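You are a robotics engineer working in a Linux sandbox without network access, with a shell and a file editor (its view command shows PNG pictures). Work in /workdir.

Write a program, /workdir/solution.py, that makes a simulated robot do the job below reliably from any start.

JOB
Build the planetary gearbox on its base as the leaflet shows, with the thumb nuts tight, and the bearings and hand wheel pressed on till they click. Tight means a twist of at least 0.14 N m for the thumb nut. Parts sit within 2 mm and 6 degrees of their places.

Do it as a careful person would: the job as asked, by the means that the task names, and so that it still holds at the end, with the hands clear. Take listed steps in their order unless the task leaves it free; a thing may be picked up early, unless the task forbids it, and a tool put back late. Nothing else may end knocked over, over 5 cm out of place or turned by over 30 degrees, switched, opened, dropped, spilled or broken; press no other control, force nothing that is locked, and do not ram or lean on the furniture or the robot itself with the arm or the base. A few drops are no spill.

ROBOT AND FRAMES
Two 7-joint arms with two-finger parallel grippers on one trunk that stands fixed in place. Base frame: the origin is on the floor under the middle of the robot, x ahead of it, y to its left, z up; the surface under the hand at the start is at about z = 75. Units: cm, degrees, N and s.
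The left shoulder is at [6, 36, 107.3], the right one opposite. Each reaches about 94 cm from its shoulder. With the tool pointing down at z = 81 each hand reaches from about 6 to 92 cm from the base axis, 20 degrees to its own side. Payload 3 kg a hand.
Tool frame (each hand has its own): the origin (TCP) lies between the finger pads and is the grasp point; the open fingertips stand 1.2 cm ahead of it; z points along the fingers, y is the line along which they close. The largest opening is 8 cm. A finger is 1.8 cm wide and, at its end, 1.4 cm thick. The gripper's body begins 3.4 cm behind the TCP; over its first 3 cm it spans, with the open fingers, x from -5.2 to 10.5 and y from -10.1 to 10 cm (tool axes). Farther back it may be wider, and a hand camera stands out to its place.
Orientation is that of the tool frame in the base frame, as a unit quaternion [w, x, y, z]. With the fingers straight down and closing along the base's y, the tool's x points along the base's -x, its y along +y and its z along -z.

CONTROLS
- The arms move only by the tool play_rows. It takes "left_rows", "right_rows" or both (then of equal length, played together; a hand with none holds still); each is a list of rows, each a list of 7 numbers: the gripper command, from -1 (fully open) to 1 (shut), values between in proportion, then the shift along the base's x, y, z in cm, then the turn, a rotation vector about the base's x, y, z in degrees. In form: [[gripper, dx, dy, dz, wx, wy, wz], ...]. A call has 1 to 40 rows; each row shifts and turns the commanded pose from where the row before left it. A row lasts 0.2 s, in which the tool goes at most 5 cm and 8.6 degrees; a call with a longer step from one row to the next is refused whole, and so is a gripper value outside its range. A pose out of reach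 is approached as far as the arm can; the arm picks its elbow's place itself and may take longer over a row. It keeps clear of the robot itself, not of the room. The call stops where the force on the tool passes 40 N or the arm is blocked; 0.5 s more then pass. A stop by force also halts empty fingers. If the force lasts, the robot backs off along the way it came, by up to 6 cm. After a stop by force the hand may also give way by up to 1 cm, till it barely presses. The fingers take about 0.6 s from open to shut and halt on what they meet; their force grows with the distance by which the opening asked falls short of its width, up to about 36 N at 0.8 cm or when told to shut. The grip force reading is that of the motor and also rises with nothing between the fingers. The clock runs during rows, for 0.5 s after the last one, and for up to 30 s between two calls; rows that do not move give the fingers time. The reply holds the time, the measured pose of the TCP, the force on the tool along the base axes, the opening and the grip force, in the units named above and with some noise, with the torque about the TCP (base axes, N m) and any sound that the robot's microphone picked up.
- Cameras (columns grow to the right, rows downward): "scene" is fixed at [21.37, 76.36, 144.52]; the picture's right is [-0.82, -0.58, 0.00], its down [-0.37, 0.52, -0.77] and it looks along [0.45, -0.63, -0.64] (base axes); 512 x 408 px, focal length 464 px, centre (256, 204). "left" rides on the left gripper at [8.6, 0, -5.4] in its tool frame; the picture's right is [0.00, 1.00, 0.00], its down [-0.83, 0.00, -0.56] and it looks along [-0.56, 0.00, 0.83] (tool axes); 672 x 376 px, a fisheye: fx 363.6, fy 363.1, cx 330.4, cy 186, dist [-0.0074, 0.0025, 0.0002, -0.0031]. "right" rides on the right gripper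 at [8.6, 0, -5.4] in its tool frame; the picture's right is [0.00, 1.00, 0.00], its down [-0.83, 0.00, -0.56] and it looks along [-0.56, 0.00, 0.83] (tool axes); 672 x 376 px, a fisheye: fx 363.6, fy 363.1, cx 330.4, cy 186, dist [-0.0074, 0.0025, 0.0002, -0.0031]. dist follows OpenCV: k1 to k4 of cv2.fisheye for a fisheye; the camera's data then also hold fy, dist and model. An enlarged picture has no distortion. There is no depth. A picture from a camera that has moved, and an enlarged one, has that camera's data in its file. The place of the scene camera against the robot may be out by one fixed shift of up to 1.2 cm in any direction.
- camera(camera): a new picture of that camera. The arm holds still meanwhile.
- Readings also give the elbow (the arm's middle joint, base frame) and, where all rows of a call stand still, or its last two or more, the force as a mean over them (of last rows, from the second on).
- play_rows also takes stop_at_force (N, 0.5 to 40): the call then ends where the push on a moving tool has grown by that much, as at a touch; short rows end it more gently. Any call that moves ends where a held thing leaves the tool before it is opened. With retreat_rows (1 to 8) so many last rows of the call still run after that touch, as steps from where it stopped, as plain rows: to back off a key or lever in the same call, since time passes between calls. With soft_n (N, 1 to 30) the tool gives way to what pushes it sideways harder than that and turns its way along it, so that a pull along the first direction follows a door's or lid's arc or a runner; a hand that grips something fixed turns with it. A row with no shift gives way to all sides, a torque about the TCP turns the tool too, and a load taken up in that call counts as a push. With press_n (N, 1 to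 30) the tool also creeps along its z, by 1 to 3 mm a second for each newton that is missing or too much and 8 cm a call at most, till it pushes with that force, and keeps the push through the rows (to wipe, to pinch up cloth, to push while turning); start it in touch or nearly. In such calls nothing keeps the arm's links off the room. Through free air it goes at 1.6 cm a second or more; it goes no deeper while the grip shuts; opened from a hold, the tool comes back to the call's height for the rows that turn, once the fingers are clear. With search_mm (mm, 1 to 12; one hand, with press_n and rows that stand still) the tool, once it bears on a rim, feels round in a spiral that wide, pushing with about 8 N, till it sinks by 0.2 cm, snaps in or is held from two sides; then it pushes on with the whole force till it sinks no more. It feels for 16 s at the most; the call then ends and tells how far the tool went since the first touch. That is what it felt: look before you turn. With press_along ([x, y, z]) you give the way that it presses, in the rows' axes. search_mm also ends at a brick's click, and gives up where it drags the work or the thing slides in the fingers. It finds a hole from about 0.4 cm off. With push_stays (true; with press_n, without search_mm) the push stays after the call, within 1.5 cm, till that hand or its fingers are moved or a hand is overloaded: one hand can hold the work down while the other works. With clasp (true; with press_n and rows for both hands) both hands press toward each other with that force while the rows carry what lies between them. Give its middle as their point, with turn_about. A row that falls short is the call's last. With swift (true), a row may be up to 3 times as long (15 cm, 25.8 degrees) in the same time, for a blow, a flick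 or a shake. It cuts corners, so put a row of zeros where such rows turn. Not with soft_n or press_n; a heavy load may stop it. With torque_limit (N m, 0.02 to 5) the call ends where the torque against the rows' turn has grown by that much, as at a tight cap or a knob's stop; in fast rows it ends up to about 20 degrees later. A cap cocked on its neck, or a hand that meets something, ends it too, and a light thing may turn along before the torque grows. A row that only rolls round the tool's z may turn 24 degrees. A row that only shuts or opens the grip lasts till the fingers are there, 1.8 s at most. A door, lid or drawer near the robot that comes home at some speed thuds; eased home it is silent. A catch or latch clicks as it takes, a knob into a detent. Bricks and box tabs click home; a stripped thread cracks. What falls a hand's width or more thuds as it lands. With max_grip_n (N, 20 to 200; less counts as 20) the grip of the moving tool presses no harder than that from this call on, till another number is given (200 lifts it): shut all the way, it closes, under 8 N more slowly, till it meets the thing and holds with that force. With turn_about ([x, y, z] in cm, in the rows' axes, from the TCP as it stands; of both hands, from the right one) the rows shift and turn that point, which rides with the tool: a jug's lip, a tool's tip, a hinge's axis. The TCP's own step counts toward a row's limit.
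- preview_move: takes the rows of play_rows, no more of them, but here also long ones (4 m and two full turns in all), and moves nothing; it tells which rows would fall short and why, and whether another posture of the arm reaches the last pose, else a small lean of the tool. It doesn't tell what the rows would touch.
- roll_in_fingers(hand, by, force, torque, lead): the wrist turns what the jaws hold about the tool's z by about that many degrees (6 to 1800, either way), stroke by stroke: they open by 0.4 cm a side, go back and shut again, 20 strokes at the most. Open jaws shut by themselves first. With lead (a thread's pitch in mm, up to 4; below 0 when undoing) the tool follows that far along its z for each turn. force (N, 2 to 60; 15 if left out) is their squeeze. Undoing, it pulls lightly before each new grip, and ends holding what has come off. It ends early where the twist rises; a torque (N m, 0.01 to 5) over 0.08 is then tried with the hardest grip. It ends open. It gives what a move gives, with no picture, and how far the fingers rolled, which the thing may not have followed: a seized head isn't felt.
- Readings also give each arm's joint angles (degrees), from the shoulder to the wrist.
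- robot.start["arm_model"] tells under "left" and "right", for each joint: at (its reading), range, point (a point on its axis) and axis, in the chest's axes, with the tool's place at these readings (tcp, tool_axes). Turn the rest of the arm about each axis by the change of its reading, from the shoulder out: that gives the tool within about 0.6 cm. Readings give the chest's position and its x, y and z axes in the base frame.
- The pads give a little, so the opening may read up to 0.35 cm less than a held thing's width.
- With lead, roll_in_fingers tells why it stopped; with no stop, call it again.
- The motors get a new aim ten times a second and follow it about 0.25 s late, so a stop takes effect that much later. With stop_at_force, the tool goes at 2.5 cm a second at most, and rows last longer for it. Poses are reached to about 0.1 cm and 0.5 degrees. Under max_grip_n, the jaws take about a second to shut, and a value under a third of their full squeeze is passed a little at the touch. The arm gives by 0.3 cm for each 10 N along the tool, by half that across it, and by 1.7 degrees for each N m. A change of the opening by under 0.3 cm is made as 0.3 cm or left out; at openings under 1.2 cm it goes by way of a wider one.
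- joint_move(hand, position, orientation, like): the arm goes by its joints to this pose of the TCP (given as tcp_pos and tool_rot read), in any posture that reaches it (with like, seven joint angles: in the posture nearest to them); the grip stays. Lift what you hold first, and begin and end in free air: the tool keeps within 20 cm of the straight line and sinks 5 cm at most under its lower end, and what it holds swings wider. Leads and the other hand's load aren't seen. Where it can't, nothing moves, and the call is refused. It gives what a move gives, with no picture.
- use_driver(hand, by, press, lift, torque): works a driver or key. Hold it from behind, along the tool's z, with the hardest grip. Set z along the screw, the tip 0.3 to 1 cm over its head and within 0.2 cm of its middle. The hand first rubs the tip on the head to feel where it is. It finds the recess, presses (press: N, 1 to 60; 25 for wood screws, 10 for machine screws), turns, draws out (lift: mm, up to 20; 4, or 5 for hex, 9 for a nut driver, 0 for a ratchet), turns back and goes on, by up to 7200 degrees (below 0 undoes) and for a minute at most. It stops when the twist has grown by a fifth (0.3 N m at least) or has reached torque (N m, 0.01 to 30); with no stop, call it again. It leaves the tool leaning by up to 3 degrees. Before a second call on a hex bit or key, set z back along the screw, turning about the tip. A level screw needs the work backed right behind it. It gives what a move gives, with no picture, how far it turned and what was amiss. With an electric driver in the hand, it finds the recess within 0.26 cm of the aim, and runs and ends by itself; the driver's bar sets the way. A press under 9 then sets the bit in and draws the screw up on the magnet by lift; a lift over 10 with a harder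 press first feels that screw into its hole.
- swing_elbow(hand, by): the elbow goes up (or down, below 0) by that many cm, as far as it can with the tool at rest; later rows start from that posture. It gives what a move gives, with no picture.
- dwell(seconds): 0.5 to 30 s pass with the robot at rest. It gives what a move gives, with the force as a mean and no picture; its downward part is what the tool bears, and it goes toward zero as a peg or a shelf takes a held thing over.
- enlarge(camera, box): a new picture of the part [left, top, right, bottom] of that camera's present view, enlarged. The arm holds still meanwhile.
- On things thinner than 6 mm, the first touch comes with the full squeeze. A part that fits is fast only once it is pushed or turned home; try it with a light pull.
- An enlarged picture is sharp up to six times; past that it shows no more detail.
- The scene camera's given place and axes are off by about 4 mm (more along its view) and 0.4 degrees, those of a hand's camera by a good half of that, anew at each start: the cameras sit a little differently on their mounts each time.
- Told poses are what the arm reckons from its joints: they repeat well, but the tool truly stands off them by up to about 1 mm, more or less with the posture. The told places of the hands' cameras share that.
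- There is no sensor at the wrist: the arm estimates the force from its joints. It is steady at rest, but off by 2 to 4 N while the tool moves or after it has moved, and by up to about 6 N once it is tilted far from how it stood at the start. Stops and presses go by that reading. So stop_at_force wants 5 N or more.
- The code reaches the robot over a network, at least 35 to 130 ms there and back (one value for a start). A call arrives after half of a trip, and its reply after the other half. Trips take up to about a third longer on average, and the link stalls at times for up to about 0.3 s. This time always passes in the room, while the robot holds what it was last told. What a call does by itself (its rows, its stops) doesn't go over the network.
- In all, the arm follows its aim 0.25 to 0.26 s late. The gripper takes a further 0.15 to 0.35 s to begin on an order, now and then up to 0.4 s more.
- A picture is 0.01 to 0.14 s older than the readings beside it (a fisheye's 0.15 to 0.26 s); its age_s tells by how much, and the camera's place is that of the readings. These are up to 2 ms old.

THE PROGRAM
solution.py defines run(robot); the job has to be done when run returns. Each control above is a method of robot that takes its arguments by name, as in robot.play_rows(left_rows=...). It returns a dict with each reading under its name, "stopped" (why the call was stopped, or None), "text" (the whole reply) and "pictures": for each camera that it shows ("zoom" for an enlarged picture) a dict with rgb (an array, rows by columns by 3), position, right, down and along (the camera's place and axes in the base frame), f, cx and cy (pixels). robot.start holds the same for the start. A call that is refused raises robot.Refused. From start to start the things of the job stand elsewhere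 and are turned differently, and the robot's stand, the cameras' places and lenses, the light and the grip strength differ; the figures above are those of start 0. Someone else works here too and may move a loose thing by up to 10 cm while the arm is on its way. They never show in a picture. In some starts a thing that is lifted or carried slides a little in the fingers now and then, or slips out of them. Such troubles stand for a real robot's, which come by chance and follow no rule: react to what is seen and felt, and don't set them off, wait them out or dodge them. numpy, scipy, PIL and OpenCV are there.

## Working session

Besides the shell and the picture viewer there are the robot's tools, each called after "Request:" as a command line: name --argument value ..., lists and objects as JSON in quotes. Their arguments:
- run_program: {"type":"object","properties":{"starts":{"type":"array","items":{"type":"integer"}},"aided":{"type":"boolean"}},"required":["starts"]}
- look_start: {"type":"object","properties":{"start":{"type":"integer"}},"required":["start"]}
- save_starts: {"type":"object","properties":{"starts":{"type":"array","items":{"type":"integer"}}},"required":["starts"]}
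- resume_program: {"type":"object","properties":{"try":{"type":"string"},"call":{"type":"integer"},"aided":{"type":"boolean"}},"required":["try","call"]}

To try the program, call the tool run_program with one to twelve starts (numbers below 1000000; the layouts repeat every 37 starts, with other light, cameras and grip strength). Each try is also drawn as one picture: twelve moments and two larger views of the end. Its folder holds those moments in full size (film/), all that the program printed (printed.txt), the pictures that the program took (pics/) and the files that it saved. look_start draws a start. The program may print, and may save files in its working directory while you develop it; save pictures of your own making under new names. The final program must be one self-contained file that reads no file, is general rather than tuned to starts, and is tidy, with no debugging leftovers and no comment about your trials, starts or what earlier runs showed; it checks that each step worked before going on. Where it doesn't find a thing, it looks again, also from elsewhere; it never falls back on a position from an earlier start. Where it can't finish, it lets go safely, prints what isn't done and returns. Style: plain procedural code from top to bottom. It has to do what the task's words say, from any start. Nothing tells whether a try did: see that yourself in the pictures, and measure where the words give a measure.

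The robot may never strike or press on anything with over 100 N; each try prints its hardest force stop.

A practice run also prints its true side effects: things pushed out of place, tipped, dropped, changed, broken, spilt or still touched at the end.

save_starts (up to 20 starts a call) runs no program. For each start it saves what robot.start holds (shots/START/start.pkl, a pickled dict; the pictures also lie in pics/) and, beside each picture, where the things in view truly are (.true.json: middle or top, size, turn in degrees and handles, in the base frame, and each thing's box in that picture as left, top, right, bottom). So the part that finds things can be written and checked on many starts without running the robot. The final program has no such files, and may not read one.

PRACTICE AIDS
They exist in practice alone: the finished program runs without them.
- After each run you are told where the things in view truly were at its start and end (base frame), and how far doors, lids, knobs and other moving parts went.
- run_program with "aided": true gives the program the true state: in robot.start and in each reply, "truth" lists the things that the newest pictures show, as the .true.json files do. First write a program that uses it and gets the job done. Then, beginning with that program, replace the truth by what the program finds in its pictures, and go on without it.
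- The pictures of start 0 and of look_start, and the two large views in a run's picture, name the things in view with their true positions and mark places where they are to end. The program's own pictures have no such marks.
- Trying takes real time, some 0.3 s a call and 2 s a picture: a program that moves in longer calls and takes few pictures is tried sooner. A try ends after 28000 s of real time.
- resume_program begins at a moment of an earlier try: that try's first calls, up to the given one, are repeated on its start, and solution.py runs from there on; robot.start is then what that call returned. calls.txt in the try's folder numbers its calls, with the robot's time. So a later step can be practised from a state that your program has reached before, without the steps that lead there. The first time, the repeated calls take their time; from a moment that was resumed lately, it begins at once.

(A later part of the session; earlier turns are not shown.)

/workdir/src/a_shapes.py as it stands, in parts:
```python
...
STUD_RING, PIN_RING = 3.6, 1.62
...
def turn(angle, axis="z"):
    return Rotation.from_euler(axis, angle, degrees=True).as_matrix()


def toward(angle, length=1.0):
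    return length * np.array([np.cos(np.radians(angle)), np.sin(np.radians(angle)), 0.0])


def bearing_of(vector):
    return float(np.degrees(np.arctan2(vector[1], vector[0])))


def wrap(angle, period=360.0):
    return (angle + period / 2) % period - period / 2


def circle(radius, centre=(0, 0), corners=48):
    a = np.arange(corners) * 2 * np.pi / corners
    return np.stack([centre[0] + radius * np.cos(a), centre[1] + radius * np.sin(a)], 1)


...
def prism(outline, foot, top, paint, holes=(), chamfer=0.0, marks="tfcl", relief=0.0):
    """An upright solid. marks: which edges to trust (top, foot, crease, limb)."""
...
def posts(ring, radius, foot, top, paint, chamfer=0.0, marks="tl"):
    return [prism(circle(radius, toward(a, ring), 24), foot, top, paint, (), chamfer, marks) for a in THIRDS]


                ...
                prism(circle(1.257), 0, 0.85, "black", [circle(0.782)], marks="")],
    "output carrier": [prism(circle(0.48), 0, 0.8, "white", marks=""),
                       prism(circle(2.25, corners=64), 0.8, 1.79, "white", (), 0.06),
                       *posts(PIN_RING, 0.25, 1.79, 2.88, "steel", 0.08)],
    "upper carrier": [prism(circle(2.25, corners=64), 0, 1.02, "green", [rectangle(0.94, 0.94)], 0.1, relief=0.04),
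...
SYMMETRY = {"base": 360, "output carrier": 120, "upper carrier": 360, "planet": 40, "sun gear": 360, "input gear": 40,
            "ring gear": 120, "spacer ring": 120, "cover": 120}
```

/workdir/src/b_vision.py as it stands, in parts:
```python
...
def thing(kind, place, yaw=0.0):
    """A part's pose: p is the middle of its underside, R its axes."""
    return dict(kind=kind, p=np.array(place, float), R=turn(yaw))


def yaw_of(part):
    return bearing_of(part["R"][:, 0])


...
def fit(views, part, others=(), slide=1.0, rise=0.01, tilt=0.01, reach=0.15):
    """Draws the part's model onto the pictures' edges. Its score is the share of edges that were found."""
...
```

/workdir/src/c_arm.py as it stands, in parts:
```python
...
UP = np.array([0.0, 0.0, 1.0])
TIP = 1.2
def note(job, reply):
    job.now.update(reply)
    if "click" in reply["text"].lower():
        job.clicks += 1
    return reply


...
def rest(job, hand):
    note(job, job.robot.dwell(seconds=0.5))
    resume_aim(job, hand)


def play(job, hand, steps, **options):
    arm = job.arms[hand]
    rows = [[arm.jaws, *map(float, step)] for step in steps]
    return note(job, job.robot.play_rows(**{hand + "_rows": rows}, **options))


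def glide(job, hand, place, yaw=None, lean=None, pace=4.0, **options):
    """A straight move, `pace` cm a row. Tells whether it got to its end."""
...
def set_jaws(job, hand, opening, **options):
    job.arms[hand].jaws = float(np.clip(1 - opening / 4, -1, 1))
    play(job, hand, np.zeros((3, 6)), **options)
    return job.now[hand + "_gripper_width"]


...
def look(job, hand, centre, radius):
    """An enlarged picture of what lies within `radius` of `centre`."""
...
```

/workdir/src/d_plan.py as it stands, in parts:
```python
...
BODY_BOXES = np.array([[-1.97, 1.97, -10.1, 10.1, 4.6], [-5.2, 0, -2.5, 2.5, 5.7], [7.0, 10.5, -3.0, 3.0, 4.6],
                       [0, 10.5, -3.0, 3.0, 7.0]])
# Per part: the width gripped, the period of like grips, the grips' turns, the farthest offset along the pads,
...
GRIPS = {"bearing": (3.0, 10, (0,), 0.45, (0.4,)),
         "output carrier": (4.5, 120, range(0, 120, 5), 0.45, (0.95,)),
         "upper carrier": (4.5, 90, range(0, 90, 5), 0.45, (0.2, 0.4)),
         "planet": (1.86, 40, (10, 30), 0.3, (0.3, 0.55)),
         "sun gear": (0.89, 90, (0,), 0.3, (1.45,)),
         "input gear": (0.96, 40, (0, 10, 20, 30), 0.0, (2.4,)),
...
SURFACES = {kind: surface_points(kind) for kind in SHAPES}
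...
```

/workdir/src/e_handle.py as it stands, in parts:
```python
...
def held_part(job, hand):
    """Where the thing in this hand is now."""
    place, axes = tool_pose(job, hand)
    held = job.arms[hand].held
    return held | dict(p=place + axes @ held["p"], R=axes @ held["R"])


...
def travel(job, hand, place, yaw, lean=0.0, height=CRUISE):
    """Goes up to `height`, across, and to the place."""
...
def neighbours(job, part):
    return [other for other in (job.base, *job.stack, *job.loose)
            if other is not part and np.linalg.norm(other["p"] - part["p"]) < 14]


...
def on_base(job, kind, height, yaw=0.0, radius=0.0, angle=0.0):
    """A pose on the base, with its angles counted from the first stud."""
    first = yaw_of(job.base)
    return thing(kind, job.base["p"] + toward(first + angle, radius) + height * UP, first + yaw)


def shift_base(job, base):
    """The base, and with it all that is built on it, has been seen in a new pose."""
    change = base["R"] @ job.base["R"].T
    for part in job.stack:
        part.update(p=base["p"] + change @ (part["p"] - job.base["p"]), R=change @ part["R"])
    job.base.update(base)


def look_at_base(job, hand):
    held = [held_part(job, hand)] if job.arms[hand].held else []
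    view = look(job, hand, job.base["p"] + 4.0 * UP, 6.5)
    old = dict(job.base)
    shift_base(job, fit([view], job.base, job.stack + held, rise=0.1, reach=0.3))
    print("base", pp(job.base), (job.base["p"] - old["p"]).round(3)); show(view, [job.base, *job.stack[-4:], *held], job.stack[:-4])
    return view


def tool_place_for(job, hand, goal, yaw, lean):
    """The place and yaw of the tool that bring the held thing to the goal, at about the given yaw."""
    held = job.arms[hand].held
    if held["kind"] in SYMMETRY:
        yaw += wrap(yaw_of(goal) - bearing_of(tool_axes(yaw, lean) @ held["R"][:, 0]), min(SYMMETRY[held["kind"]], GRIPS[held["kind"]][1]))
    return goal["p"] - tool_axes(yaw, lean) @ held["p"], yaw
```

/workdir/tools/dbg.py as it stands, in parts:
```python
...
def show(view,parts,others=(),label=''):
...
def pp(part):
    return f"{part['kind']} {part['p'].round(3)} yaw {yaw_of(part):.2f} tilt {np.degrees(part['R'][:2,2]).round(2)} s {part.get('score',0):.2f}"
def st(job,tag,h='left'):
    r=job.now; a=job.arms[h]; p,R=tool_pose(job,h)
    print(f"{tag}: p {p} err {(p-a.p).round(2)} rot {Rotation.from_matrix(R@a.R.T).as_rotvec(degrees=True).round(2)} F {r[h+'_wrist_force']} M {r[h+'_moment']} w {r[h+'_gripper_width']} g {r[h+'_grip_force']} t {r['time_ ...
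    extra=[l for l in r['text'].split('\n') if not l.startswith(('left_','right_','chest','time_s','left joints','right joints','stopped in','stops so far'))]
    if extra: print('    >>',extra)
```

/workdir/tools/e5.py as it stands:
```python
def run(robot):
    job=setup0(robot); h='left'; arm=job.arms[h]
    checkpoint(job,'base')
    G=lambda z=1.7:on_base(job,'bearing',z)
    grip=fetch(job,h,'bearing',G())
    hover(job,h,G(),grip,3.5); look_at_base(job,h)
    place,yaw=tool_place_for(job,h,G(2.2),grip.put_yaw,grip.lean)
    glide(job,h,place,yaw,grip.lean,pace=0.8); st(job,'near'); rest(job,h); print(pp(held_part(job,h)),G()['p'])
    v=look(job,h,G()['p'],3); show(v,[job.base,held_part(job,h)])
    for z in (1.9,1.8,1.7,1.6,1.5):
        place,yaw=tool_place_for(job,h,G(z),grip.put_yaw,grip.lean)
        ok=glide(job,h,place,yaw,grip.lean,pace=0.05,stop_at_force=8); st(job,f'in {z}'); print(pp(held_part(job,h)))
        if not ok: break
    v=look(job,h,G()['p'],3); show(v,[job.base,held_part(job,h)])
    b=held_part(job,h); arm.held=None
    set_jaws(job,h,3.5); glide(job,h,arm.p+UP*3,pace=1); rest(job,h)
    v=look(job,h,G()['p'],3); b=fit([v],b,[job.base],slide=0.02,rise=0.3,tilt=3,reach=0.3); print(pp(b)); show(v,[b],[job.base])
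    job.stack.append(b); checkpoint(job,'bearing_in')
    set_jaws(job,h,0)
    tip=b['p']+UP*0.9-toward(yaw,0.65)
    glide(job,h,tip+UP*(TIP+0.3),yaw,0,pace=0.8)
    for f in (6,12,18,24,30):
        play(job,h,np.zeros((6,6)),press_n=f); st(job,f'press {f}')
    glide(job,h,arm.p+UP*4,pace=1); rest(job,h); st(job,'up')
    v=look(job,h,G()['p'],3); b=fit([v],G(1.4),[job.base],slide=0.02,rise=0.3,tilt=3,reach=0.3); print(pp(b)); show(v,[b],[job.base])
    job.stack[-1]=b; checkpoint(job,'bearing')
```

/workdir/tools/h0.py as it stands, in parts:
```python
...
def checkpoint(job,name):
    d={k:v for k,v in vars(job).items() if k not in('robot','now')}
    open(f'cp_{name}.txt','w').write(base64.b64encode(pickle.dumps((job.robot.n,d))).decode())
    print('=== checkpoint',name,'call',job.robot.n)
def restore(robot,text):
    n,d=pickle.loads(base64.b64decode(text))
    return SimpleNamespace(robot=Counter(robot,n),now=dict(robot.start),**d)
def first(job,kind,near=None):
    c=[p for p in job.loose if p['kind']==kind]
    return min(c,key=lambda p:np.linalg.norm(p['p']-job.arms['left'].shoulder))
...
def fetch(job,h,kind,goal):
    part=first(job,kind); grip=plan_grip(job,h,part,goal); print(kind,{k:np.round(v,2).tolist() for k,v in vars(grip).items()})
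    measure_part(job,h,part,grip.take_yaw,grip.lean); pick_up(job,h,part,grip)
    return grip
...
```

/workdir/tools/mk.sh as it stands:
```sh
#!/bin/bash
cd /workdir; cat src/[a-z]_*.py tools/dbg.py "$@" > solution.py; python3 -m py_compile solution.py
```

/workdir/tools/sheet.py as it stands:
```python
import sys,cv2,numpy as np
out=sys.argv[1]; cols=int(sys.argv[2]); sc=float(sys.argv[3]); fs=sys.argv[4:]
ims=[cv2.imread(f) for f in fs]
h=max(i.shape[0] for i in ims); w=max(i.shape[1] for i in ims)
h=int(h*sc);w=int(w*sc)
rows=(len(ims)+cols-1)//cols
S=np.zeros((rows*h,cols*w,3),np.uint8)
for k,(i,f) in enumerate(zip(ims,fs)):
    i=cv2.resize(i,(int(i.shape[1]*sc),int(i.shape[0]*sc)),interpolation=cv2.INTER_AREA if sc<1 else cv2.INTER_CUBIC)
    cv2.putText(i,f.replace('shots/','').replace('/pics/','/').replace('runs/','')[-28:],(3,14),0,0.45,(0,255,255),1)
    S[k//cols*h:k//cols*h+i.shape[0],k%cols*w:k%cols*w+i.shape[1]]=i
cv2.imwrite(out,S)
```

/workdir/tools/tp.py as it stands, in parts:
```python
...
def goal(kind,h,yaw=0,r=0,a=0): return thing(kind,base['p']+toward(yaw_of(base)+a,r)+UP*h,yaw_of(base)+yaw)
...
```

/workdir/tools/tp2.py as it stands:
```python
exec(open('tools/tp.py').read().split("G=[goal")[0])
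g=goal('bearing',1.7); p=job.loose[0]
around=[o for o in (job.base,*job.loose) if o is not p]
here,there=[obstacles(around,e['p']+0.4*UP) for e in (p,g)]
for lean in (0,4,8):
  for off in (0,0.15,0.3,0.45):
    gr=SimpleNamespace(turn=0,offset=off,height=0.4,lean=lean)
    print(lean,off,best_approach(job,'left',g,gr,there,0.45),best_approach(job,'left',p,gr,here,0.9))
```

```bash
cd /workdir; sed -i 's/\[0, 10.5, -3.0, 3.0, 7.0\]/[0, 10.5, -3.0, 3.0, 7.6]/' src/d_plan.py; python3 tools/tp2.py | cut -c1-110; cat > tools/rs.sh <<'E'
#!/bin/bash
# rs.sh CHECKPOINT_FILE EXTRA.py : build a resuming program
cd /workdir; echo "STATE='$(cat $1)'" > tmp/state.py; shift; tools/mk.sh tools/h0.py tmp/state.py "$@"
E
chmod +x tools/rs.sh; sed -i 's/job=setup0(robot); h=/job=restore(robot,STATE); h=/; /checkpoint(job,.base.)/d' tools/e5.py; tools/rs.sh runs/008_start0/cp_base.txt tools/e5.py
```

```text
0 0 (np.float64(-2.2926470129064143), -0.4593695516737102, np.float64(-0.9000000000000057)) (np.float64(0.4436
0 0.15 (np.float64(-1.6926470129064102), -0.30936955167370916, np.float64(-0.9000000000000057)) (np.float64(0.
0 0.3 (np.float64(-1.092647012906406), -0.15936955167370814, np.float64(-0.9000000000000057)) (np.float64(0.44
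0 0.45 (np.float64(-0.4926470129064018), -0.009369551673707122, np.float64(-0.9000000000000057)) (np.float64(0
4 0 (np.float64(-0.8089972362750142), -0.08845710751586022, np.float64(-0.9000000000000057)) (np.float64(0.443
4 0.15 (np.float64(-0.22630636799556814), 0.05721560955400129, np.float64(-0.9000000000000057)) (np.float64(0.
4 0.3 (np.float64(0.071314661945266), 0.13162086703920983, np.float64(-0.9000000000000057)) (np.float64(0.4436
4 0.45 (np.float64(0.07227961304737782), 0.13186210481473778, np.float64(-0.9000000000000057)) (np.float64(0.4
8 0 (np.float64(-0.16397751467454508), 0.07279782288425707, np.float64(-0.9000000000000057)) (np.float64(0.443
8 0.15 (np.float64(-0.1594857649136175), 0.07392076032448897, np.float64(-0.9000000000000057)) (np.float64(0.4
8 0.3 (np.float64(-0.16427111296458802), 0.07272442331174633, np.float64(-0.9000000000000057)) (np.float64(0.4
8 0.45 (np.float64(-0.7584319542095368), -0.07581578699949088, np.float64(-0.9000000000000057)) (np.float64(0.
```

Request:
resume_program --try "runs/008_start0" --call 19

```text
start 0: the program ran to its end; ended at 92 s after 42 calls; force stops 0; side effects: none; picture: runs/009_start0/film.png
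truly, at the start (base frame, cm): gearbox base middle [81.6, 14.0, 79.4], turned -20.0 degrees; output carrier middle [74.4, 32.2, 76.9], turned -97.0 degrees; upper carrier middle [74.4, -2.4, 76.4], turned 73.0 degrees; planet gear middle [65.3, 39.2, 76.0], turned -97.0 degrees; planet gear middle [64.8, 34.8, 76.0], turned -80.0 degrees; planet gear middle [64.3, 30.3, 76.0], turned -63.0 degrees; ring gear middle [75.4, 42.6, 76.0], turned -97.0 degrees; planet gear middle [66.0, 2.0, 76.0], turned -90.0 degrees; planet gear middle [66.0, -2.5, 76.0], turned -73.0 degrees; planet gear middle [66.0, -7.0, 76.0], turned -56.0 degrees; ring gear middle [75.7, -11.5, 76.0], turned -90.0 degrees; sun gear middle [65.8, 43.7, 76.5], turned -97.0 degrees; input gear middle [66.0, -11.5, 77.5], turned -90.0 degrees; spacer ring middle [76.6, 53.1, 76.0], turned -97.0 degrees; gearbox cover middle [75.7, -22.0, 75.9], turned -90.0 degrees; large bearing middle [66.4, 48.2, 75.8], turned -97.0 degrees
truly, at the end (base frame, cm): gearbox base middle [76.8, 13.5, 79.4], turned -29.0 degrees; output carrier middle [74.4, 32.2, 77.0], turned -97.0 degrees; upper carrier middle [74.4, -2.4, 76.4], turned 73.0 degrees; planet gear middle [65.3, 39.2, 76.0], turned -97.0 degrees; planet gear middle [64.8, 34.8, 76.0], turned -80.0 degrees; planet gear middle [64.3, 30.3, 76.0], turned -63.0 degrees; ring gear middle [75.4, 42.6, 76.0], turned -97.0 degrees; planet gear middle [66.0, 2.0, 76.0], turned -90.0 degrees; planet gear middle [66.0, -2.5, 76.0], turned -73.0 degrees; planet gear middle [66.0, -7.0, 76.0], turned -56.0 degrees; ring gear middle [75.7, -11.5, 76.0], turned -90.0 degrees; sun gear middle [65.8, 43.7, 76.5], turned -97.0 degrees; input gear middle [66.0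, -11.5, 77.5], turned -90.0 degrees; spacer ring middle [76.6, 53.1, 76.0], turned -97.0 degrees; gearbox cover middle [75.7, -22.0, 75.9], turned -90.0 degrees; large bearing middle [76.8, 13.5, 77.0], turned -127.0 degrees
] yaw -0.00 tilt [-0.27 -0.21] s 0.73
base base [76.919 13.487 74.968] yaw 61.24 tilt [-0.01  0.  ] s 0.66 [-0.006 -0.043 -0.024]
near: p [76.6  13.48 78.76] err [-0.02 -0.02  0.03] rot [-0.16 -0.24  0.28] F [-0.2, -0.2, -0.1] M [-0.12, -0.06, 0.12] w 2.82 g 35.9 t 64.0 None
bearing [76.902 13.502 77.181] yaw -28.68 tilt [-0.92  0.34] s 0.75 [76.91918635 13.48662007 76.6682839 ]
in 1.9: p [76.59 13.47 78.4 ] err [-0.03 -0.03 -0.03] rot [ 0.31  0.22 -0.28] F [-0.7, 1.3, 0.8] M [-0.19, -0.05, 0.12] w 2.82 g 35.8 t 67.4 None
bearing [76.879 13.462 76.839] yaw -29.24 tilt [-0.46 -0.12] s 0.75
in 1.8: p [76.59 13.46 78.41] err [-0.03 -0.04  0.08] rot [ 0.31  0.22 -0.28] F [-0.6, 1.3, 0.8] M [-0.19, -0.05, 0.12] w 2.82 g 35.7 t 68.6 None
bearing [76.879 13.452 76.849] yaw -29.24 tilt [-0.46 -0.12] s 0.75
in 1.7: p [76.59 13.48 78.3 ] err [-0.03 -0.02  0.07] rot [ 0.31  0.22 -0.28] F [-0.2, 0.4, 0.7] M [-0.14, 0.0, 0.09] w 2.82 g 35.8 t 69.6 None
bearing [76.879 13.472 76.739] yaw -29.24 tilt [-0.46 -0.12] s 0.75
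in 1.6: p [76.61 13.49 78.2 ] err [-0.01 -0.01  0.07] rot [ 0.31  0.1  -0.28] F [0.4, 1.4, 0.6] M [-0.25, 0.08, 0.12] w 2.82 g 36.4 t 70.8 None
bearing [76.902 13.482 76.639] yaw -29.24 tilt [-0.57 -0.12] s 0.75
in 1.5: p [76.61 13.48 78.19] err [-0.01 -0.02  0.16] rot [ 0.2   0.22 -0.28] F [-1.5, 2.2, 6.2] M [-0.45, 0.15, 0.05] w 2.82 g 35.8 t 71.8 None
bearing [76.899 13.469 76.629] yaw -29.25 tilt [-0.46 -0.01] s 0.75
bearing [76.9   13.5   76.509] yaw -29.24 tilt [-0.3   0.27] s 0.95
=== checkpoint bearing_in call 51
press 6: p [76.24 13.54 78.64] err [-0.01  0.05 -0.27] rot [-0.11 -0.34  0.05] F [-3.2, 0.4, 7.5] M [0.09, 0.17, 0.03] w 0.0 g 25.4 t 82.0 None
press 12: p [76.24 13.54 78.64] err [-0.01  0.05 -0.27] rot [-0.11 -0.34  0.05] F [-5.2, 1.0, 11.1] M [0.1, 0.19, 0.02] w 0.0 g 25.6 t 83.8 None
press 18: p [76.24 13.54 78.63] err [-0.01  0.05 -0.28] rot [-0.11 -0.46  0.05] F [-9.2, 2.3, 18.2] M [0.12, 0.21, 0.03] w 0.0 g 25.5 t 85.6 None
press 24: p [76.23 13.54 78.62] err [-0.02  0.05 -0.29] rot [-0.11 -0.46  0.05] F [-12.0, 3.2, 23.5] M [0.12, 0.23, 0.02] w 0.0 g 25.2 t 87.4 None
press 30: p [76.24 13.53 78.61] err [-0.01  0.04 -0.3 ] rot [ 0.   -0.23  0.05] F [-15.9, 4.5, 29.5] M [0.09, 0.26, 0.02] w 0.0 g 26.0 t 89.2 None
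up: p [76.22 13.51 81.06] err [0. 0. 0.] rot [0. 0. 0.] F [-0.4, 0.8, -0.3] M [-0.12, -0.05, 0.03] w 0.0 g 25.8 t 92.3 None
bearing [76.919 13.513 76.465] yaw 61.23 tilt [-0.73  0.28] s 0.96
=== checkpoint bearing call 61
```

```bash
cd /workdir; head -22 runs/009_start0/printed.txt; python3 tools/sheet.py tmp/s.png 4 0.55 runs/009_start0/dbg_00*.jpg
```

```text
bearing {'turn': 0, 'offset': 0.3, 'height': 0.4, 'lean': 4, 'cost': 0.08, 'put_yaw': 1.09, 'take_yaw': 30.0, 'rooms': [0.47, 0.13]}
measured bearing [66.444 48.235 75.333] yaw 0.00 tilt [-0.  0.] s 0.78
down: p [66.15 48.04 76.9 ] err [ 0.04 -0.   -0.03] rot [0.23 0.02 0.05] F [0.2, -1.6, -1.0] M [0.28, 0.11, 0.08] w 3.88 g 0.1 t 48.8 None
shut: p [66.15 48.06 76.9 ] err [ 0.04  0.02 -0.03] rot [-0.    0.44  0.06] F [-1.0, -0.1, -1.2] M [0.12, 0.0, 0.15] w 2.82 g 35.8 t 50.4 None
held bearing [66.496 48.161 78.333] yaw 0.00 tilt [-0.  0.] s 0.78 
     bearing [66.454 48.12  78.338] yaw -0.00 tilt [-0.25 -0.16] s 0.75 
     bearing [66.43  48.105 78.357] yaw -0.00 tilt [-0.27 -0.21] s 0.73
base base [76.919 13.487 74.968] yaw 61.24 tilt [-0.01  0.  ] s 0.66 [-0.006 -0.043 -0.024]
near: p [76.6  13.48 78.76] err [-0.02 -0.02  0.03] rot [-0.16 -0.24  0.28] F [-0.2, -0.2, -0.1] M [-0.12, -0.06, 0.12] w 2.82 g 35.9 t 64.0 None
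bearing [76.902 13.502 77.181] yaw -28.68 tilt [-0.92  0.34] s 0.75 [76.91918635 13.48662007 76.6682839 ]
in 1.9: p [76.59 13.47 78.4 ] err [-0.03 -0.03 -0.03] rot [ 0.31  0.22 -0.28] F [-0.7, 1.3, 0.8] M [-0.19, -0.05, 0.12] w 2.82 g 35.8 t 67.4 None
bearing [76.879 13.462 76.839] yaw -29.24 tilt [-0.46 -0.12] s 0.75
in 1.8: p [76.59 13.46 78.41] err [-0.03 -0.04  0.08] rot [ 0.31  0.22 -0.28] F [-0.6, 1.3, 0.8] M [-0.19, -0.05, 0.12] w 2.82 g 35.7 t 68.6 None
bearing [76.879 13.452 76.849] yaw -29.24 tilt [-0.46 -0.12] s 0.75
in 1.7: p [76.59 13.48 78.3 ] err [-0.03 -0.02  0.07] rot [ 0.31  0.22 -0.28] F [-0.2, 0.4, 0.7] M [-0.14, 0.0, 0.09] w 2.82 g 35.8 t 69.6 None
bearing [76.879 13.472 76.739] yaw -29.24 tilt [-0.46 -0.12] s 0.75
in 1.6: p [76.61 13.49 78.2 ] err [-0.01 -0.01  0.07] rot [ 0.31  0.1  -0.28] F [0.4, 1.4, 0.6] M [-0.25, 0.08, 0.12] w 2.82 g 36.4 t 70.8 None
bearing [76.902 13.482 76.639] yaw -29.24 tilt [-0.57 -0.12] s 0.75
in 1.5: p [76.61 13.48 78.19] err [-0.01 -0.02  0.16] rot [ 0.2   0.22 -0.28] F [-1.5, 2.2, 6.2] M [-0.45, 0.15, 0.05] w 2.82 g 35.8 t 71.8 None
bearing [76.899 13.469 76.629] yaw -29.25 tilt [-0.46 -0.01] s 0.75
bearing [76.9   13.5   76.509] yaw -29.24 tilt [-0.3   0.27] s 0.95
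=== checkpoint bearing_in call 51
```

View /workdir/tmp/s.png

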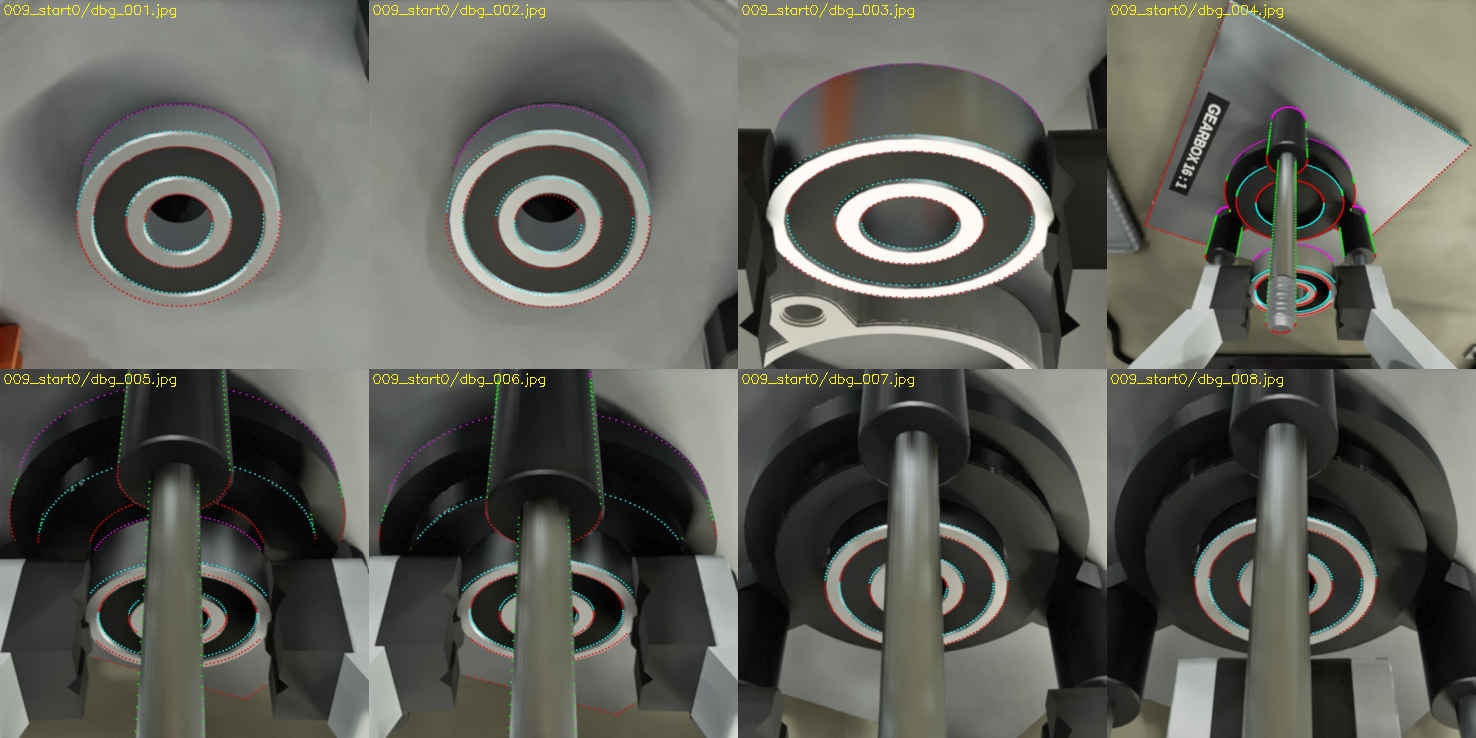

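```bash
cd /workdir; cat > tools/e6.py <<'E'
def run(robot):
    job=restore(robot,STATE); h='left'; arm=job.arms[h]
    G=lambda z=1.7:on_base(job,'bearing',z)
    b=job.stack[-1]; yaw=arm.yaw
    tip=G(2.44)['p']-toward(yaw,0.65)
    glide(job,h,tip+UP*(TIP+0.1),yaw,0,pace=0.8); rest(job,h); F0=np.array(job.now['left_wrist_force']); st(job,'over')
    side=np.zeros(3)
    for i in range(14):
        r=play(job,h,[[*(side/2)[:2],-0.1,0,0,0]]*2+[[0]*6]*2); st(job,f'push {i}')
        if r['stopped']: print(r['text']); break
        side=(np.array(r['left_wrist_force'])-F0)*0.015
    rest(job,h); st(job,'after')
    glide(job,h,arm.p+UP*4,pace=1); rest(job,h); st(job,'up')
    v=look(job,h,G()['p'],3); b=fit([v],G(1.4),[job.base],slide=0.02,rise=0.3,tilt=3,reach=0.3); print(pp(b)); show(v,[b],[job.base])
    job.stack[-1]=b; checkpoint(job,'bearing')
E
tools/rs.sh runs/009_start0/cp_bearing.txt tools/e6.py
```

```text
(no output)
```

Request:
resume_program --try "runs/009_start0" --call 61

```text
start 0: the program ran to its end; ended at 118 s after 20 calls; force stops 1, the hardest at 41 N; side effects: none; picture: runs/010_start0/film.png
truly, at the start (base frame, cm): gearbox base middle [81.6, 14.0, 79.4], turned -20.0 degrees; output carrier middle [74.4, 32.2, 76.9], turned -97.0 degrees; upper carrier middle [74.4, -2.4, 76.4], turned 73.0 degrees; planet gear middle [65.3, 39.2, 76.0], turned -97.0 degrees; planet gear middle [64.8, 34.8, 76.0], turned -80.0 degrees; planet gear middle [64.3, 30.3, 76.0], turned -63.0 degrees; ring gear middle [75.4, 42.6, 76.0], turned -97.0 degrees; planet gear middle [66.0, 2.0, 76.0], turned -90.0 degrees; planet gear middle [66.0, -2.5, 76.0], turned -73.0 degrees; planet gear middle [66.0, -7.0, 76.0],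 turned -56.0 degrees; ring gear middle [75.7, -11.5, 76.0], turned -90.0 degrees; sun gear middle [65.8, 43.7, 76.5], turned -97.0 degrees; input gear middle [66.0, -11.5, 77.5], turned -90.0 degrees; spacer ring middle [76.6, 53.1, 76.0], turned -97.0 degrees; gearbox cover middle [75.7, -22.0, 75.9], turned -90.0 degrees; large bearing middle [66.4, 48.2, 75.8], turned -97.0 degrees
truly, at the end (base frame, cm): gearbox base middle [76.9, 13.5, 79.4], turned -29.0 degrees; output carrier middle [74.4, 32.2, 77.0], turned -97.0 degrees; upper carrier middle [74.4, -2.4, 76.4], turned 73.0 degrees; planet gear middle [65.3, 39.2, 76.0], turned -97.0 degrees; planet gear middle [64.8, 34.8, 76.0], turned -80.0 degrees; planet gear middle [64.3, 30.3, 76.0], turned -63.0 degrees; ring gear middle [75.4, 42.6, 76.0], turned -97.0 degrees; planet gear middle [66.0, 2.0, 76.0], turned -90.0 degrees; planet gear middle [66.0, -2.5, 76.0], turned -73.0 degrees; planet gear middle [66.0, -7.0, 76.0], turned -56.0 degrees; ring gear middle [75.7, -11.5, 76.0], turned -90.0 degrees; sun gear middle [65.8, 43.7, 76.5], turned -97.0 degrees; input gear middle [66.0, -11.5, 77.5], turned -90.0 degrees; spacer ring middle [76.6, 53.1, 76.0], turned -97.0 degrees; gearbox cover middle [75.7, -22.0, 75.9], turned -90.0 degrees; large bearing middle [76.9, 13.5, 76.9], turned -127.0 degrees
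.5, 1.9, 23.5] M [0.02, -0.1, 0.03] w 0.0 g 25.2 t 104.6 None
push 7: p [76.27 13.48 78.53] err [-0.02 -0.02 -0.22] rot [-0.11 -0.34 -0.  ] F [-5.2, 1.7, 25.6] M [0.17, 0.12, -0.01] w 0.0 g 25.6 t 106.0 None
    >> ['heard: snap']
push 8: p [76.26 13.47 78.54] err [-0.03 -0.03 -0.21] rot [-0.11 -0.57 -0.  ] F [-1.2, 1.0, 26.8] M [0.14, 0.1, -0.02] w 0.0 g 25.4 t 107.4 None
push 9: p [76.26 13.47 78.53] err [-0.03 -0.03 -0.22] rot [-0.11 -0.57 -0.  ] F [-3.2, 1.5, 30.4] M [0.18, 0.14, 0.0] w 0.0 g 25.0 t 108.8 None
push 10: p [76.26 13.46 78.53] err [-0.03 -0.04 -0.22] rot [-0.22 -0.69 -0.  ] F [-2.8, 0.5, 33.3] M [0.17, 0.17, -0.01] w 0.0 g 24.8 t 110.2 None
push 11: p [76.26 13.46 78.54] err [-0.03 -0.04 -0.21] rot [-0.22 -0.8  -0.  ] F [-2.5, 1.7, 36.3] M [0.16, 0.19, 0.0] w 0.0 g 25.7 t 111.6 None
push 12: p [76.26 13.45 78.53] err [-0.03 -0.05 -0.22] rot [-0.22 -0.8  -0.  ] F [-4.3, 2.3, 39.9] M [0.19, 0.21, 0.01] w 0.0 g 25.3 t 113.0 None
push 13: p [76.33 13.48 78.54] err [ 0.04 -0.02 -0.21] rot [-0.22 -0.8  -0.  ] F [-1.1, -2.8, 5.8] M [0.28, 0.08, 0.1] w 0.95 g 1.0 t 114.1 stopped in row 3 (left hand): the force on the tool passed its limit at 41 N (the readings
time_s: 114.1
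left_tcp_pos: [76.33, 13.48, 78.54]
left_tool_rot: [0.009, -0.011, 1.0, -0.002]
left_wrist_force: [-1.1, -2.8, 5.8]
left_moment: [0.28, 0.08, 0.1]
left_gripper_width: 0.95
left_grip_force: 1.0
left_joint angles: [15.6, 55.2, 2.9, 76.8, -3.4, 47.1, 20.8]
left_elbow: [35.39, 27.39, 118.61]
right_tcp_pos: [61.95, -24.59, 105.9]
right_tool_rot: [0.001, 0.0, 1.0, 0.0]
right_wrist_force: [0.9, 0.3, -0.5]
right_moment: [-0.02, 0.33, 0.16]
right_gripper_width: 7.99
right_grip_force: 0.0
right_joint angles: [6.9, 4.6, 4.8, 114.7, -0.5, 60.7, 11.9]
right_elbow: [16.59, -33.99, 138.08]
left joints allow a turn about the tool's z of: [250.0, -110.0]
chest position: [-0.02, 0.02, 107.29]
chest axes: [[1.0, 0.0, 0.0003], [0.0, 1.0, 0.0], [-0.0003, 0.0, 1.0]]
stops so far: 1, the hardest at 41 N
stopped in row 3 (left hand): the force on the tool passed its limit at 41 N (the readings are from after the stop); the commanded pose is now the measured one
after: p [76.34 13.6  78.53] err [0. 0. 0.] rot [0. 0. 0.] F [-0.5, 0.8, 6.1] M [0.11, 0.14, 0.06] w 0.0 g 0.5 t 115.2 None
up: p [76.29 13.48 82.44] err [0. 0. 0.] rot [0. 0. 0.] F [0.2, 1.9, 0.8] M [-0.25, -0.08, -0.03] w 0.0 g 0.1 t 118.3 None
bearing [76.92  13.494 76.354] yaw 61.23 tilt [-0.65  0.06] s 0.98
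=== checkpoint bearing call 81
```

```bash
cd /workdir; head -9 runs/010_start0/printed.txt; python3 - <<'E'
s=open('src/a_shapes.py').read()
s=s.replace('''prism(circle(0.48), 0, 0.8, "white", marks=""),
                       prism(circle(2.25, corners=64), 0.8, 1.79, "white", (), 0.06),
                       *posts(PIN_RING, 0.25, 1.79, 2.88, "steel", 0.08)]''','''prism(circle(0.48), 0, 0.9, "white", marks=""),
                       prism(circle(2.25, corners=64), 0.9, 1.89, "white", (), 0.06),
                       *posts(PIN_RING, 0.25, 1.89, 2.98, "steel", 0.08)]''')
open('src/a_shapes.py','w').write(s)
s=open('src/d_plan.py').read()
s=s.replace('0.45, (0.95,))','0.45, (1.1,))')
open('src/d_plan.py','w').write(s)
s=open('src/c_arm.py').read()
s=s.replace('if "click" in reply["text"].lower():','if any(line.startswith("heard") and ("snap" in line or "click" in line) for line in reply["text"].splitlines()):')
open('src/c_arm.py','w').write(s)
s=open('src/e_handle.py').read()
a=s.index('def look_at_base'); b=s.index('def tool_place_for')
s=s[:a]+'''def look_at_stack(job, hand):
    """Measures the base, and the parts on top that are free to turn."""
    held = [held_part(job, hand)] if job.arms[hand].held else []
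    top = job.stack[-1]["p"][2] + 1 if job.stack else job.base["p"][2] + 2
    view = look(job, hand, np.array([*job.base["p"][:2], top]), 5.2)
    old = dict(job.base)
    shift_base(job, fit([view], job.base, job.stack + held, rise=0.1, reach=0.3))
    print("base", pp(job.base), (job.base["p"] - old["p"]).round(3))
    for part in job.stack[-5:]:
        if part["kind"] in ("output carrier", "upper carrier", "planet", "sun gear"):
            seen = fit([view], part, neighbours(job, part) + held, slide=0.1, rise=0.02)
            print("   ", rel(job, seen), "was", rel(job, part))
            if seen["score"] > 0.35:
                part.update(seen)
    show(view, [job.base, *job.stack[-5:], *held], job.stack[:-5])
    return view


def viewing_yaw(job, yaw):
    """The nearest yaw at which no stud stands between the camera and the gears."""
    from_gap = wrap(yaw - yaw_of(job.base), 120)
    return yaw - from_gap + np.clip(from_gap, -25, 25)


'''+s[b:]+'''

def carry_to(job, hand, goal, grip, above=0.0, **options):
    place, yaw = tool_place_for(job, hand, goal, grip.put_yaw, grip.lean)
    return glide(job, hand, place + above * UP, yaw, grip.lean, **options)


def hover_over(job, hand, goal, grip):
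    place, yaw = tool_place_for(job, hand, goal, grip.put_yaw, grip.lean)
    above = max(job.base["p"][2] + 9.4, *(part["p"][2] + SURFACES[part["kind"]][:, 2].max() + 0.5 for part in [job.base, *job.stack])) - goal["p"][2]
    travel(job, hand, place + above * UP, viewing_yaw(job, yaw), grip.lean, place[2] + above + 0.3)
    return above


def insert(job, hand, goal, grip, above, depth):
    """Lowers the held thing to its goal, feeling its way over the last `depth` cm. Gives how far short it stops."""
    carry_to(job, hand, goal, grip, above)
    carry_to(job, hand, goal, grip, depth + 0.5, pace=1.2)
    rest(job, hand)
    carry_to(job, hand, goal, grip, depth + 0.2, pace=0.15)
    rest(job, hand)
    print("entry", (held_part(job, hand)["p"] - goal["p"]).round(3), round(wrap(yaw_of(held_part(job, hand)) - yaw_of(goal), SYMMETRY.get(goal["kind"], 1)), 2))
    carry_to(job, hand, goal, grip, 0, pace=0.07, stop_at_force=7)
    st(job, "in", hand)
    print("end", (held_part(job, hand)["p"] - goal["p"]).round(3), round(wrap(yaw_of(held_part(job, hand)) - yaw_of(goal), SYMMETRY.get(goal["kind"], 1)), 2))
    return held_part(job, hand)["p"][2] - goal["p"][2]


def let_go(job, hand):
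    arm = job.arms[hand]
    part, arm.held = held_part(job, hand), None
    set_jaws(job, hand, max(GRIPS[part["kind"]][0] + 0.45, 1.3))
    glide(job, hand, arm.p + 1.2 * UP, pace=0.4)
    glide(job, hand, [*arm.p[:2], max(86.0, arm.p[2] + 1)], pace=2.0)
    return part
'''
open('src/e_handle.py','w').write(s)
E
cat >> tools/dbg.py <<'E'
def rel(job,part):
    q=(part['p']-job.base['p'])@job.base['R']
    return f"{part['kind']} r {np.hypot(*q[:2]):.3f} a {bearing_of(q):.1f} h {q[2]:.3f} yaw {wrap(yaw_of(part)-yaw_of(job.base),SYMMETRY.get(part['kind'],1)):.1f} tilt {np.degrees(np.linalg.norm(part['R'][:2,2])):.1f} s {part.get('score',0):.2f}"
E
cat >> tools/h0.py <<'E'
def step(job,h,kind,G,depth,name=None):
    grip=fetch(job,h,kind,G())
    above=hover_over(job,h,G(),grip); look_at_stack(job,h)
    short=insert(job,h,G(),grip,above,depth)
    v=look(job,h,G()['p']+UP,4); show(v,[held_part(job,h)],[job.base,*job.stack])
    part=let_go(job,h); job.stack.append(part)
    arm=job.arms[h]; glide(job,h,arm.p,viewing_yaw(job,arm.yaw)); rest(job,h)
    v=look_at_stack(job,h)
    part.update(fit([v],part,neighbours(job,part),slide=0.03,rise=0.3,tilt=1,reach=0.25)); print('placed',rel(job,part))
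    if name: checkpoint(job,name)
def planet_goal(job,carrier,k,h):
    c=yaw_of(carrier)-yaw_of(job.base)
    return thing('planet',[*(carrier['p']+toward(yaw_of(carrier)+120*k,PIN_RING))[:2],job.base['p'][2]+h],yaw_of(job.base)-2*c)
E
cat > tools/e7.py <<'E'
def run(robot):
    job=restore(robot,STATE); h='left'; arm=job.arms[h]
    first(job,'output carrier')['p'][2]=75.4
    glide(job,h,[*arm.p[:2],87])
    step(job,h,'output carrier',lambda:on_base(job,'output carrier',1.4,5),0.85,'carrier')
    c=job.stack[-1]
    for k in range(3):
        step(job,h,'planet',lambda:planet_goal(job,c,k,3.32),1.05,f'planet{k}')
E
tools/rs.sh runs/010_start0/cp_bearing.txt tools/e7.py
```

```text
over: p [76.29 13.5  78.75] err [0. 0. 0.] rot [0. 0. 0.] F [0.3, 0.9, 1.5] M [-0.15, 0.03, 0.0] w 0.0 g 25.5 t 94.8 None
push 0: p [76.3  13.5  78.63] err [ 0.01  0.   -0.12] rot [0. 0. 0.] F [-1.0, 0.3, 4.9] M [0.0, -0.04, 0.02] w 0.0 g 25.7 t 96.2 None
push 1: p [76.3  13.5  78.62] err [ 0.01  0.   -0.13] rot [ 0.   -0.11  0.  ] F [-3.1, 1.1, 8.4] M [0.0, -0.02, 0.01] w 0.0 g 25.3 t 97.6 None
push 2: p [76.3  13.49 78.62] err [ 0.01 -0.01 -0.13] rot [ 0.12 -0.23  0.11] F [-2.7, 2.1, 11.2] M [0.03, -0.03, 0.02] w 0.0 g 25.3 t 99.0 None
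push 3: p [76.29 13.5  78.61] err [ 0.    0.   -0.14] rot [ 0.   -0.23 -0.11] F [-2.1, 1.1, 14.0] M [0.0, -0.05, 0.02] w 0.0 g 25.2 t 100.4 None
push 4: p [76.29 13.5  78.61] err [ 0.    0.   -0.14] rot [ 0.   -0.34 -0.11] F [-4.0, 1.8, 17.5] M [0.02, -0.04, 0.02] w 0.0 g 25.5 t 101.8 None
push 5: p [76.28 13.5  78.6 ] err [-0.01  0.   -0.15] rot [ 0.01 -0.46 -0.  ] F [-3.6, 2.7, 20.6] M [0.03, -0.05, 0.04] w 0.0 g 25.7 t 103.2 None
push 6: p [76.28 13.5  78.58] err [-0.01  0.   -0.17] rot [-0.11 -0.69 -0.11] F [-3.5, 1.9, 23.5] M [0.02, -0.1, 0.03] w 0.0 g 25.2 t 104.6 None
push 7: p [76.27 13.48 78.53] err [-0.02 -0.02 -0.22] rot [-0.11 -0.34 -0.  ] F [-5.2, 1.7, 25.6] M [0.17, 0.12, -0.01] w 0.0 g 25.6 t 106.0 None
```

Request:
resume_program --try "runs/010_start0" --call 81

```text
start 0: the program ran to its end; ended at 319 s after 133 calls; force stops 1, the hardest at 41 N; side effects: none; picture: runs/011_start0/film.png
truly, at the start (base frame, cm): gearbox base middle [81.6, 14.0, 79.4], turned -20.0 degrees; output carrier middle [74.4, 32.2, 76.9], turned -97.0 degrees; upper carrier middle [74.4, -2.4, 76.4], turned 73.0 degrees; planet gear middle [65.3, 39.2, 76.0], turned -97.0 degrees; planet gear middle [64.8, 34.8, 76.0], turned -80.0 degrees; planet gear middle [64.3, 30.3, 76.0], turned -63.0 degrees; ring gear middle [75.4, 42.6, 76.0], turned -97.0 degrees; planet gear middle [66.0, 2.0, 76.0], turned -90.0 degrees; planet gear middle [66.0, -2.5, 76.0], turned -73.0 degrees; planet gear middle [66.0, -7.0, 76.0], turned -56.0 degrees; ring gear middle [75.7, -11.5, 76.0], turned -90.0 degrees; sun gear middle [65.8, 43.7, 76.5], turned -97.0 degrees; input gear middle [66.0, -11.5, 77.5], turned -90.0 degrees; spacer ring middle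 [76.6, 53.1, 76.0], turned -97.0 degrees; gearbox cover middle [75.7, -22.0, 75.9], turned -90.0 degrees; large bearing middle [66.4, 48.2, 75.8], turned -97.0 degrees
truly, at the end (base frame, cm): gearbox base middle [76.9, 13.5, 79.4], turned -29.0 degrees; output carrier middle [76.9, 13.5, 78.0], turned -134.0 degrees; upper carrier middle [74.4, -2.4, 76.4], turned 73.0 degrees; planet gear middle [78.0, 12.3, 78.9], turned -173.0 degrees; planet gear middle [75.3, 13.0, 78.9], turned -98.0 degrees; planet gear middle [78.5, 15.3, 79.1], turned 131.0 degrees; ring gear middle [75.5, 42.7, 76.0], turned -97.0 degrees; planet gear middle [66.0, 2.0, 76.0], turned -90.0 degrees; planet gear middle [66.0, -2.5, 76.0], turned -73.0 degrees; planet gear middle [66.0, -7.0, 76.0], turned -56.0 degrees; ring gear middle [75.7, -11.5, 76.0], turned -90.0 degrees; sun gear middle [65.9, 43.8, 76.5], turned -97.0 degrees; input gear middle [66.0, -11.5, 77.5], turned -90.0 degrees; spacer ring middle [76.7, 53.1, 76.0], turned -97.0 degrees; gearbox cover middle [75.7, -22.0, 75.9], turned -90.0 degrees; large bearing middle [76.9, 13.5, 76.9], turned -127.0 degrees
 0.198 a 174.5 h 1.760 yaw 11.2 tilt 0.3 s 0.15 was output carrier r 0.144 a 174.7 h 1.761 yaw 17.0 tilt 0.3 s 0.40
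    planet r 1.691 a 9.7 h 4.439 yaw -15.5 tilt 0.1 s 0.14 was planet r 1.681 a 9.5 h 4.439 yaw -16.3 tilt 0.1 s 0.13
    planet r 1.622 a 140.5 h 3.270 yaw 5.3 tilt 0.2 s 0.89 was planet r 1.698 a 140.4 h 3.269 yaw 6.3 tilt 0.2 s 0.86
placed planet r 1.620 a 140.5 h 3.269 yaw 5.3 tilt 0.1 s 0.89
=== checkpoint planet1 call 181
planet {'turn': 30, 'offset': -0.3, 'height': 0.55, 'lean': 8, 'cost': 0.29, 'put_yaw': -62.8, 'take_yaw': 23.0, 'rooms': [0.56, 0.08]}
measured planet [65.416 39.4   75.416] yaw -16.88 tilt [-0. -0.] s 0.83
down: p [65.55 39.44 77.2 ] err [0.   0.01 0.05] rot [-0.07 -0.43  0.11] F [-0.5, -0.5, 1.0] M [-0.06, -0.09, 0.15] w 2.75 g 0.1 t 288.1 None
shut: p [65.54 39.45 77.17] err [-0.01  0.02  0.02] rot [-0.08 -0.32  0.11] F [-0.1, 0.1, 1.6] M [-0.14, -0.02, 0.1] w 1.73 g 35.9 t 289.7 None
held planet [65.392 39.44  78.376] yaw -16.88 tilt [-0. -0.] s 0.83 
     planet [65.373 39.406 78.375] yaw -16.68 tilt [ 0.01 -0.  ] s 0.94 
     planet [65.379 39.409 78.371] yaw -16.63 tilt [ 0.09 -0.06] s 0.94
base base [76.923 13.501 74.978] yaw 61.08 tilt [-0. -0.] s 0.81 [-0.001  0.011 -0.012]
    output carrier r 0.194 a 173.0 h 1.762 yaw 19.6 tilt 0.3 s 0.16 was output carrier r 0.144 a 174.7 h 1.761 yaw 17.0 tilt 0.3 s 0.40
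    planet r 1.707 a 8.6 h 4.439 yaw -16.2 tilt 0.1 s 0.13 was planet r 1.681 a 9.5 h 4.439 yaw -16.3 tilt 0.1 s 0.13
    planet r 1.638 a 141.1 h 3.270 yaw 5.5 tilt 0.1 s 0.92 was planet r 1.620 a 140.5 h 3.269 yaw 5.3 tilt 0.1 s 0.89
entry [-0.014 -0.005  1.268] 0.02
in: p [78.14 12.14 80.07] err [-0.   -0.02  0.02] rot [-0.08 -0.01  0.02] F [0.2, 0.5, 3.8] M [0.0, 0.17, -0.07] w 1.73 g 36.1 t 311.8 None
end [-0.004 -0.025  0.018] 0.02
base base [76.943 13.5   74.979] yaw 61.09 tilt [-0.01 -0.  ] s 0.80 [ 0.021 -0.001  0.001]
    output carrier r 0.180 a -179.5 h 1.761 yaw 21.6 tilt 0.3 s 0.19 was output carrier r 0.144 a 174.7 h 1.761 yaw 17.0 tilt 0.3 s 0.40
    planet r 1.609 a 8.4 h 4.441 yaw -14.8 tilt 0.1 s 0.15 was planet r 1.681 a 9.5 h 4.439 yaw -16.3 tilt 0.1 s 0.13
    planet r 1.617 a 137.0 h 3.266 yaw 0.5 tilt 0.1 s 0.89 was planet r 1.638 a 141.1 h 3.270 yaw 5.5 tilt 0.1 s 0.92
    planet r 1.643 a -105.4 h 3.337 yaw 5.9 tilt 0.3 s 0.89 was planet r 1.661 a -108.6 h 3.338 yaw 6.1 tilt 0.3 s 0.94
placed planet r 1.641 a -105.4 h 3.338 yaw 5.9 tilt 0.1 s 0.90
=== checkpoint planet2 call 214
```

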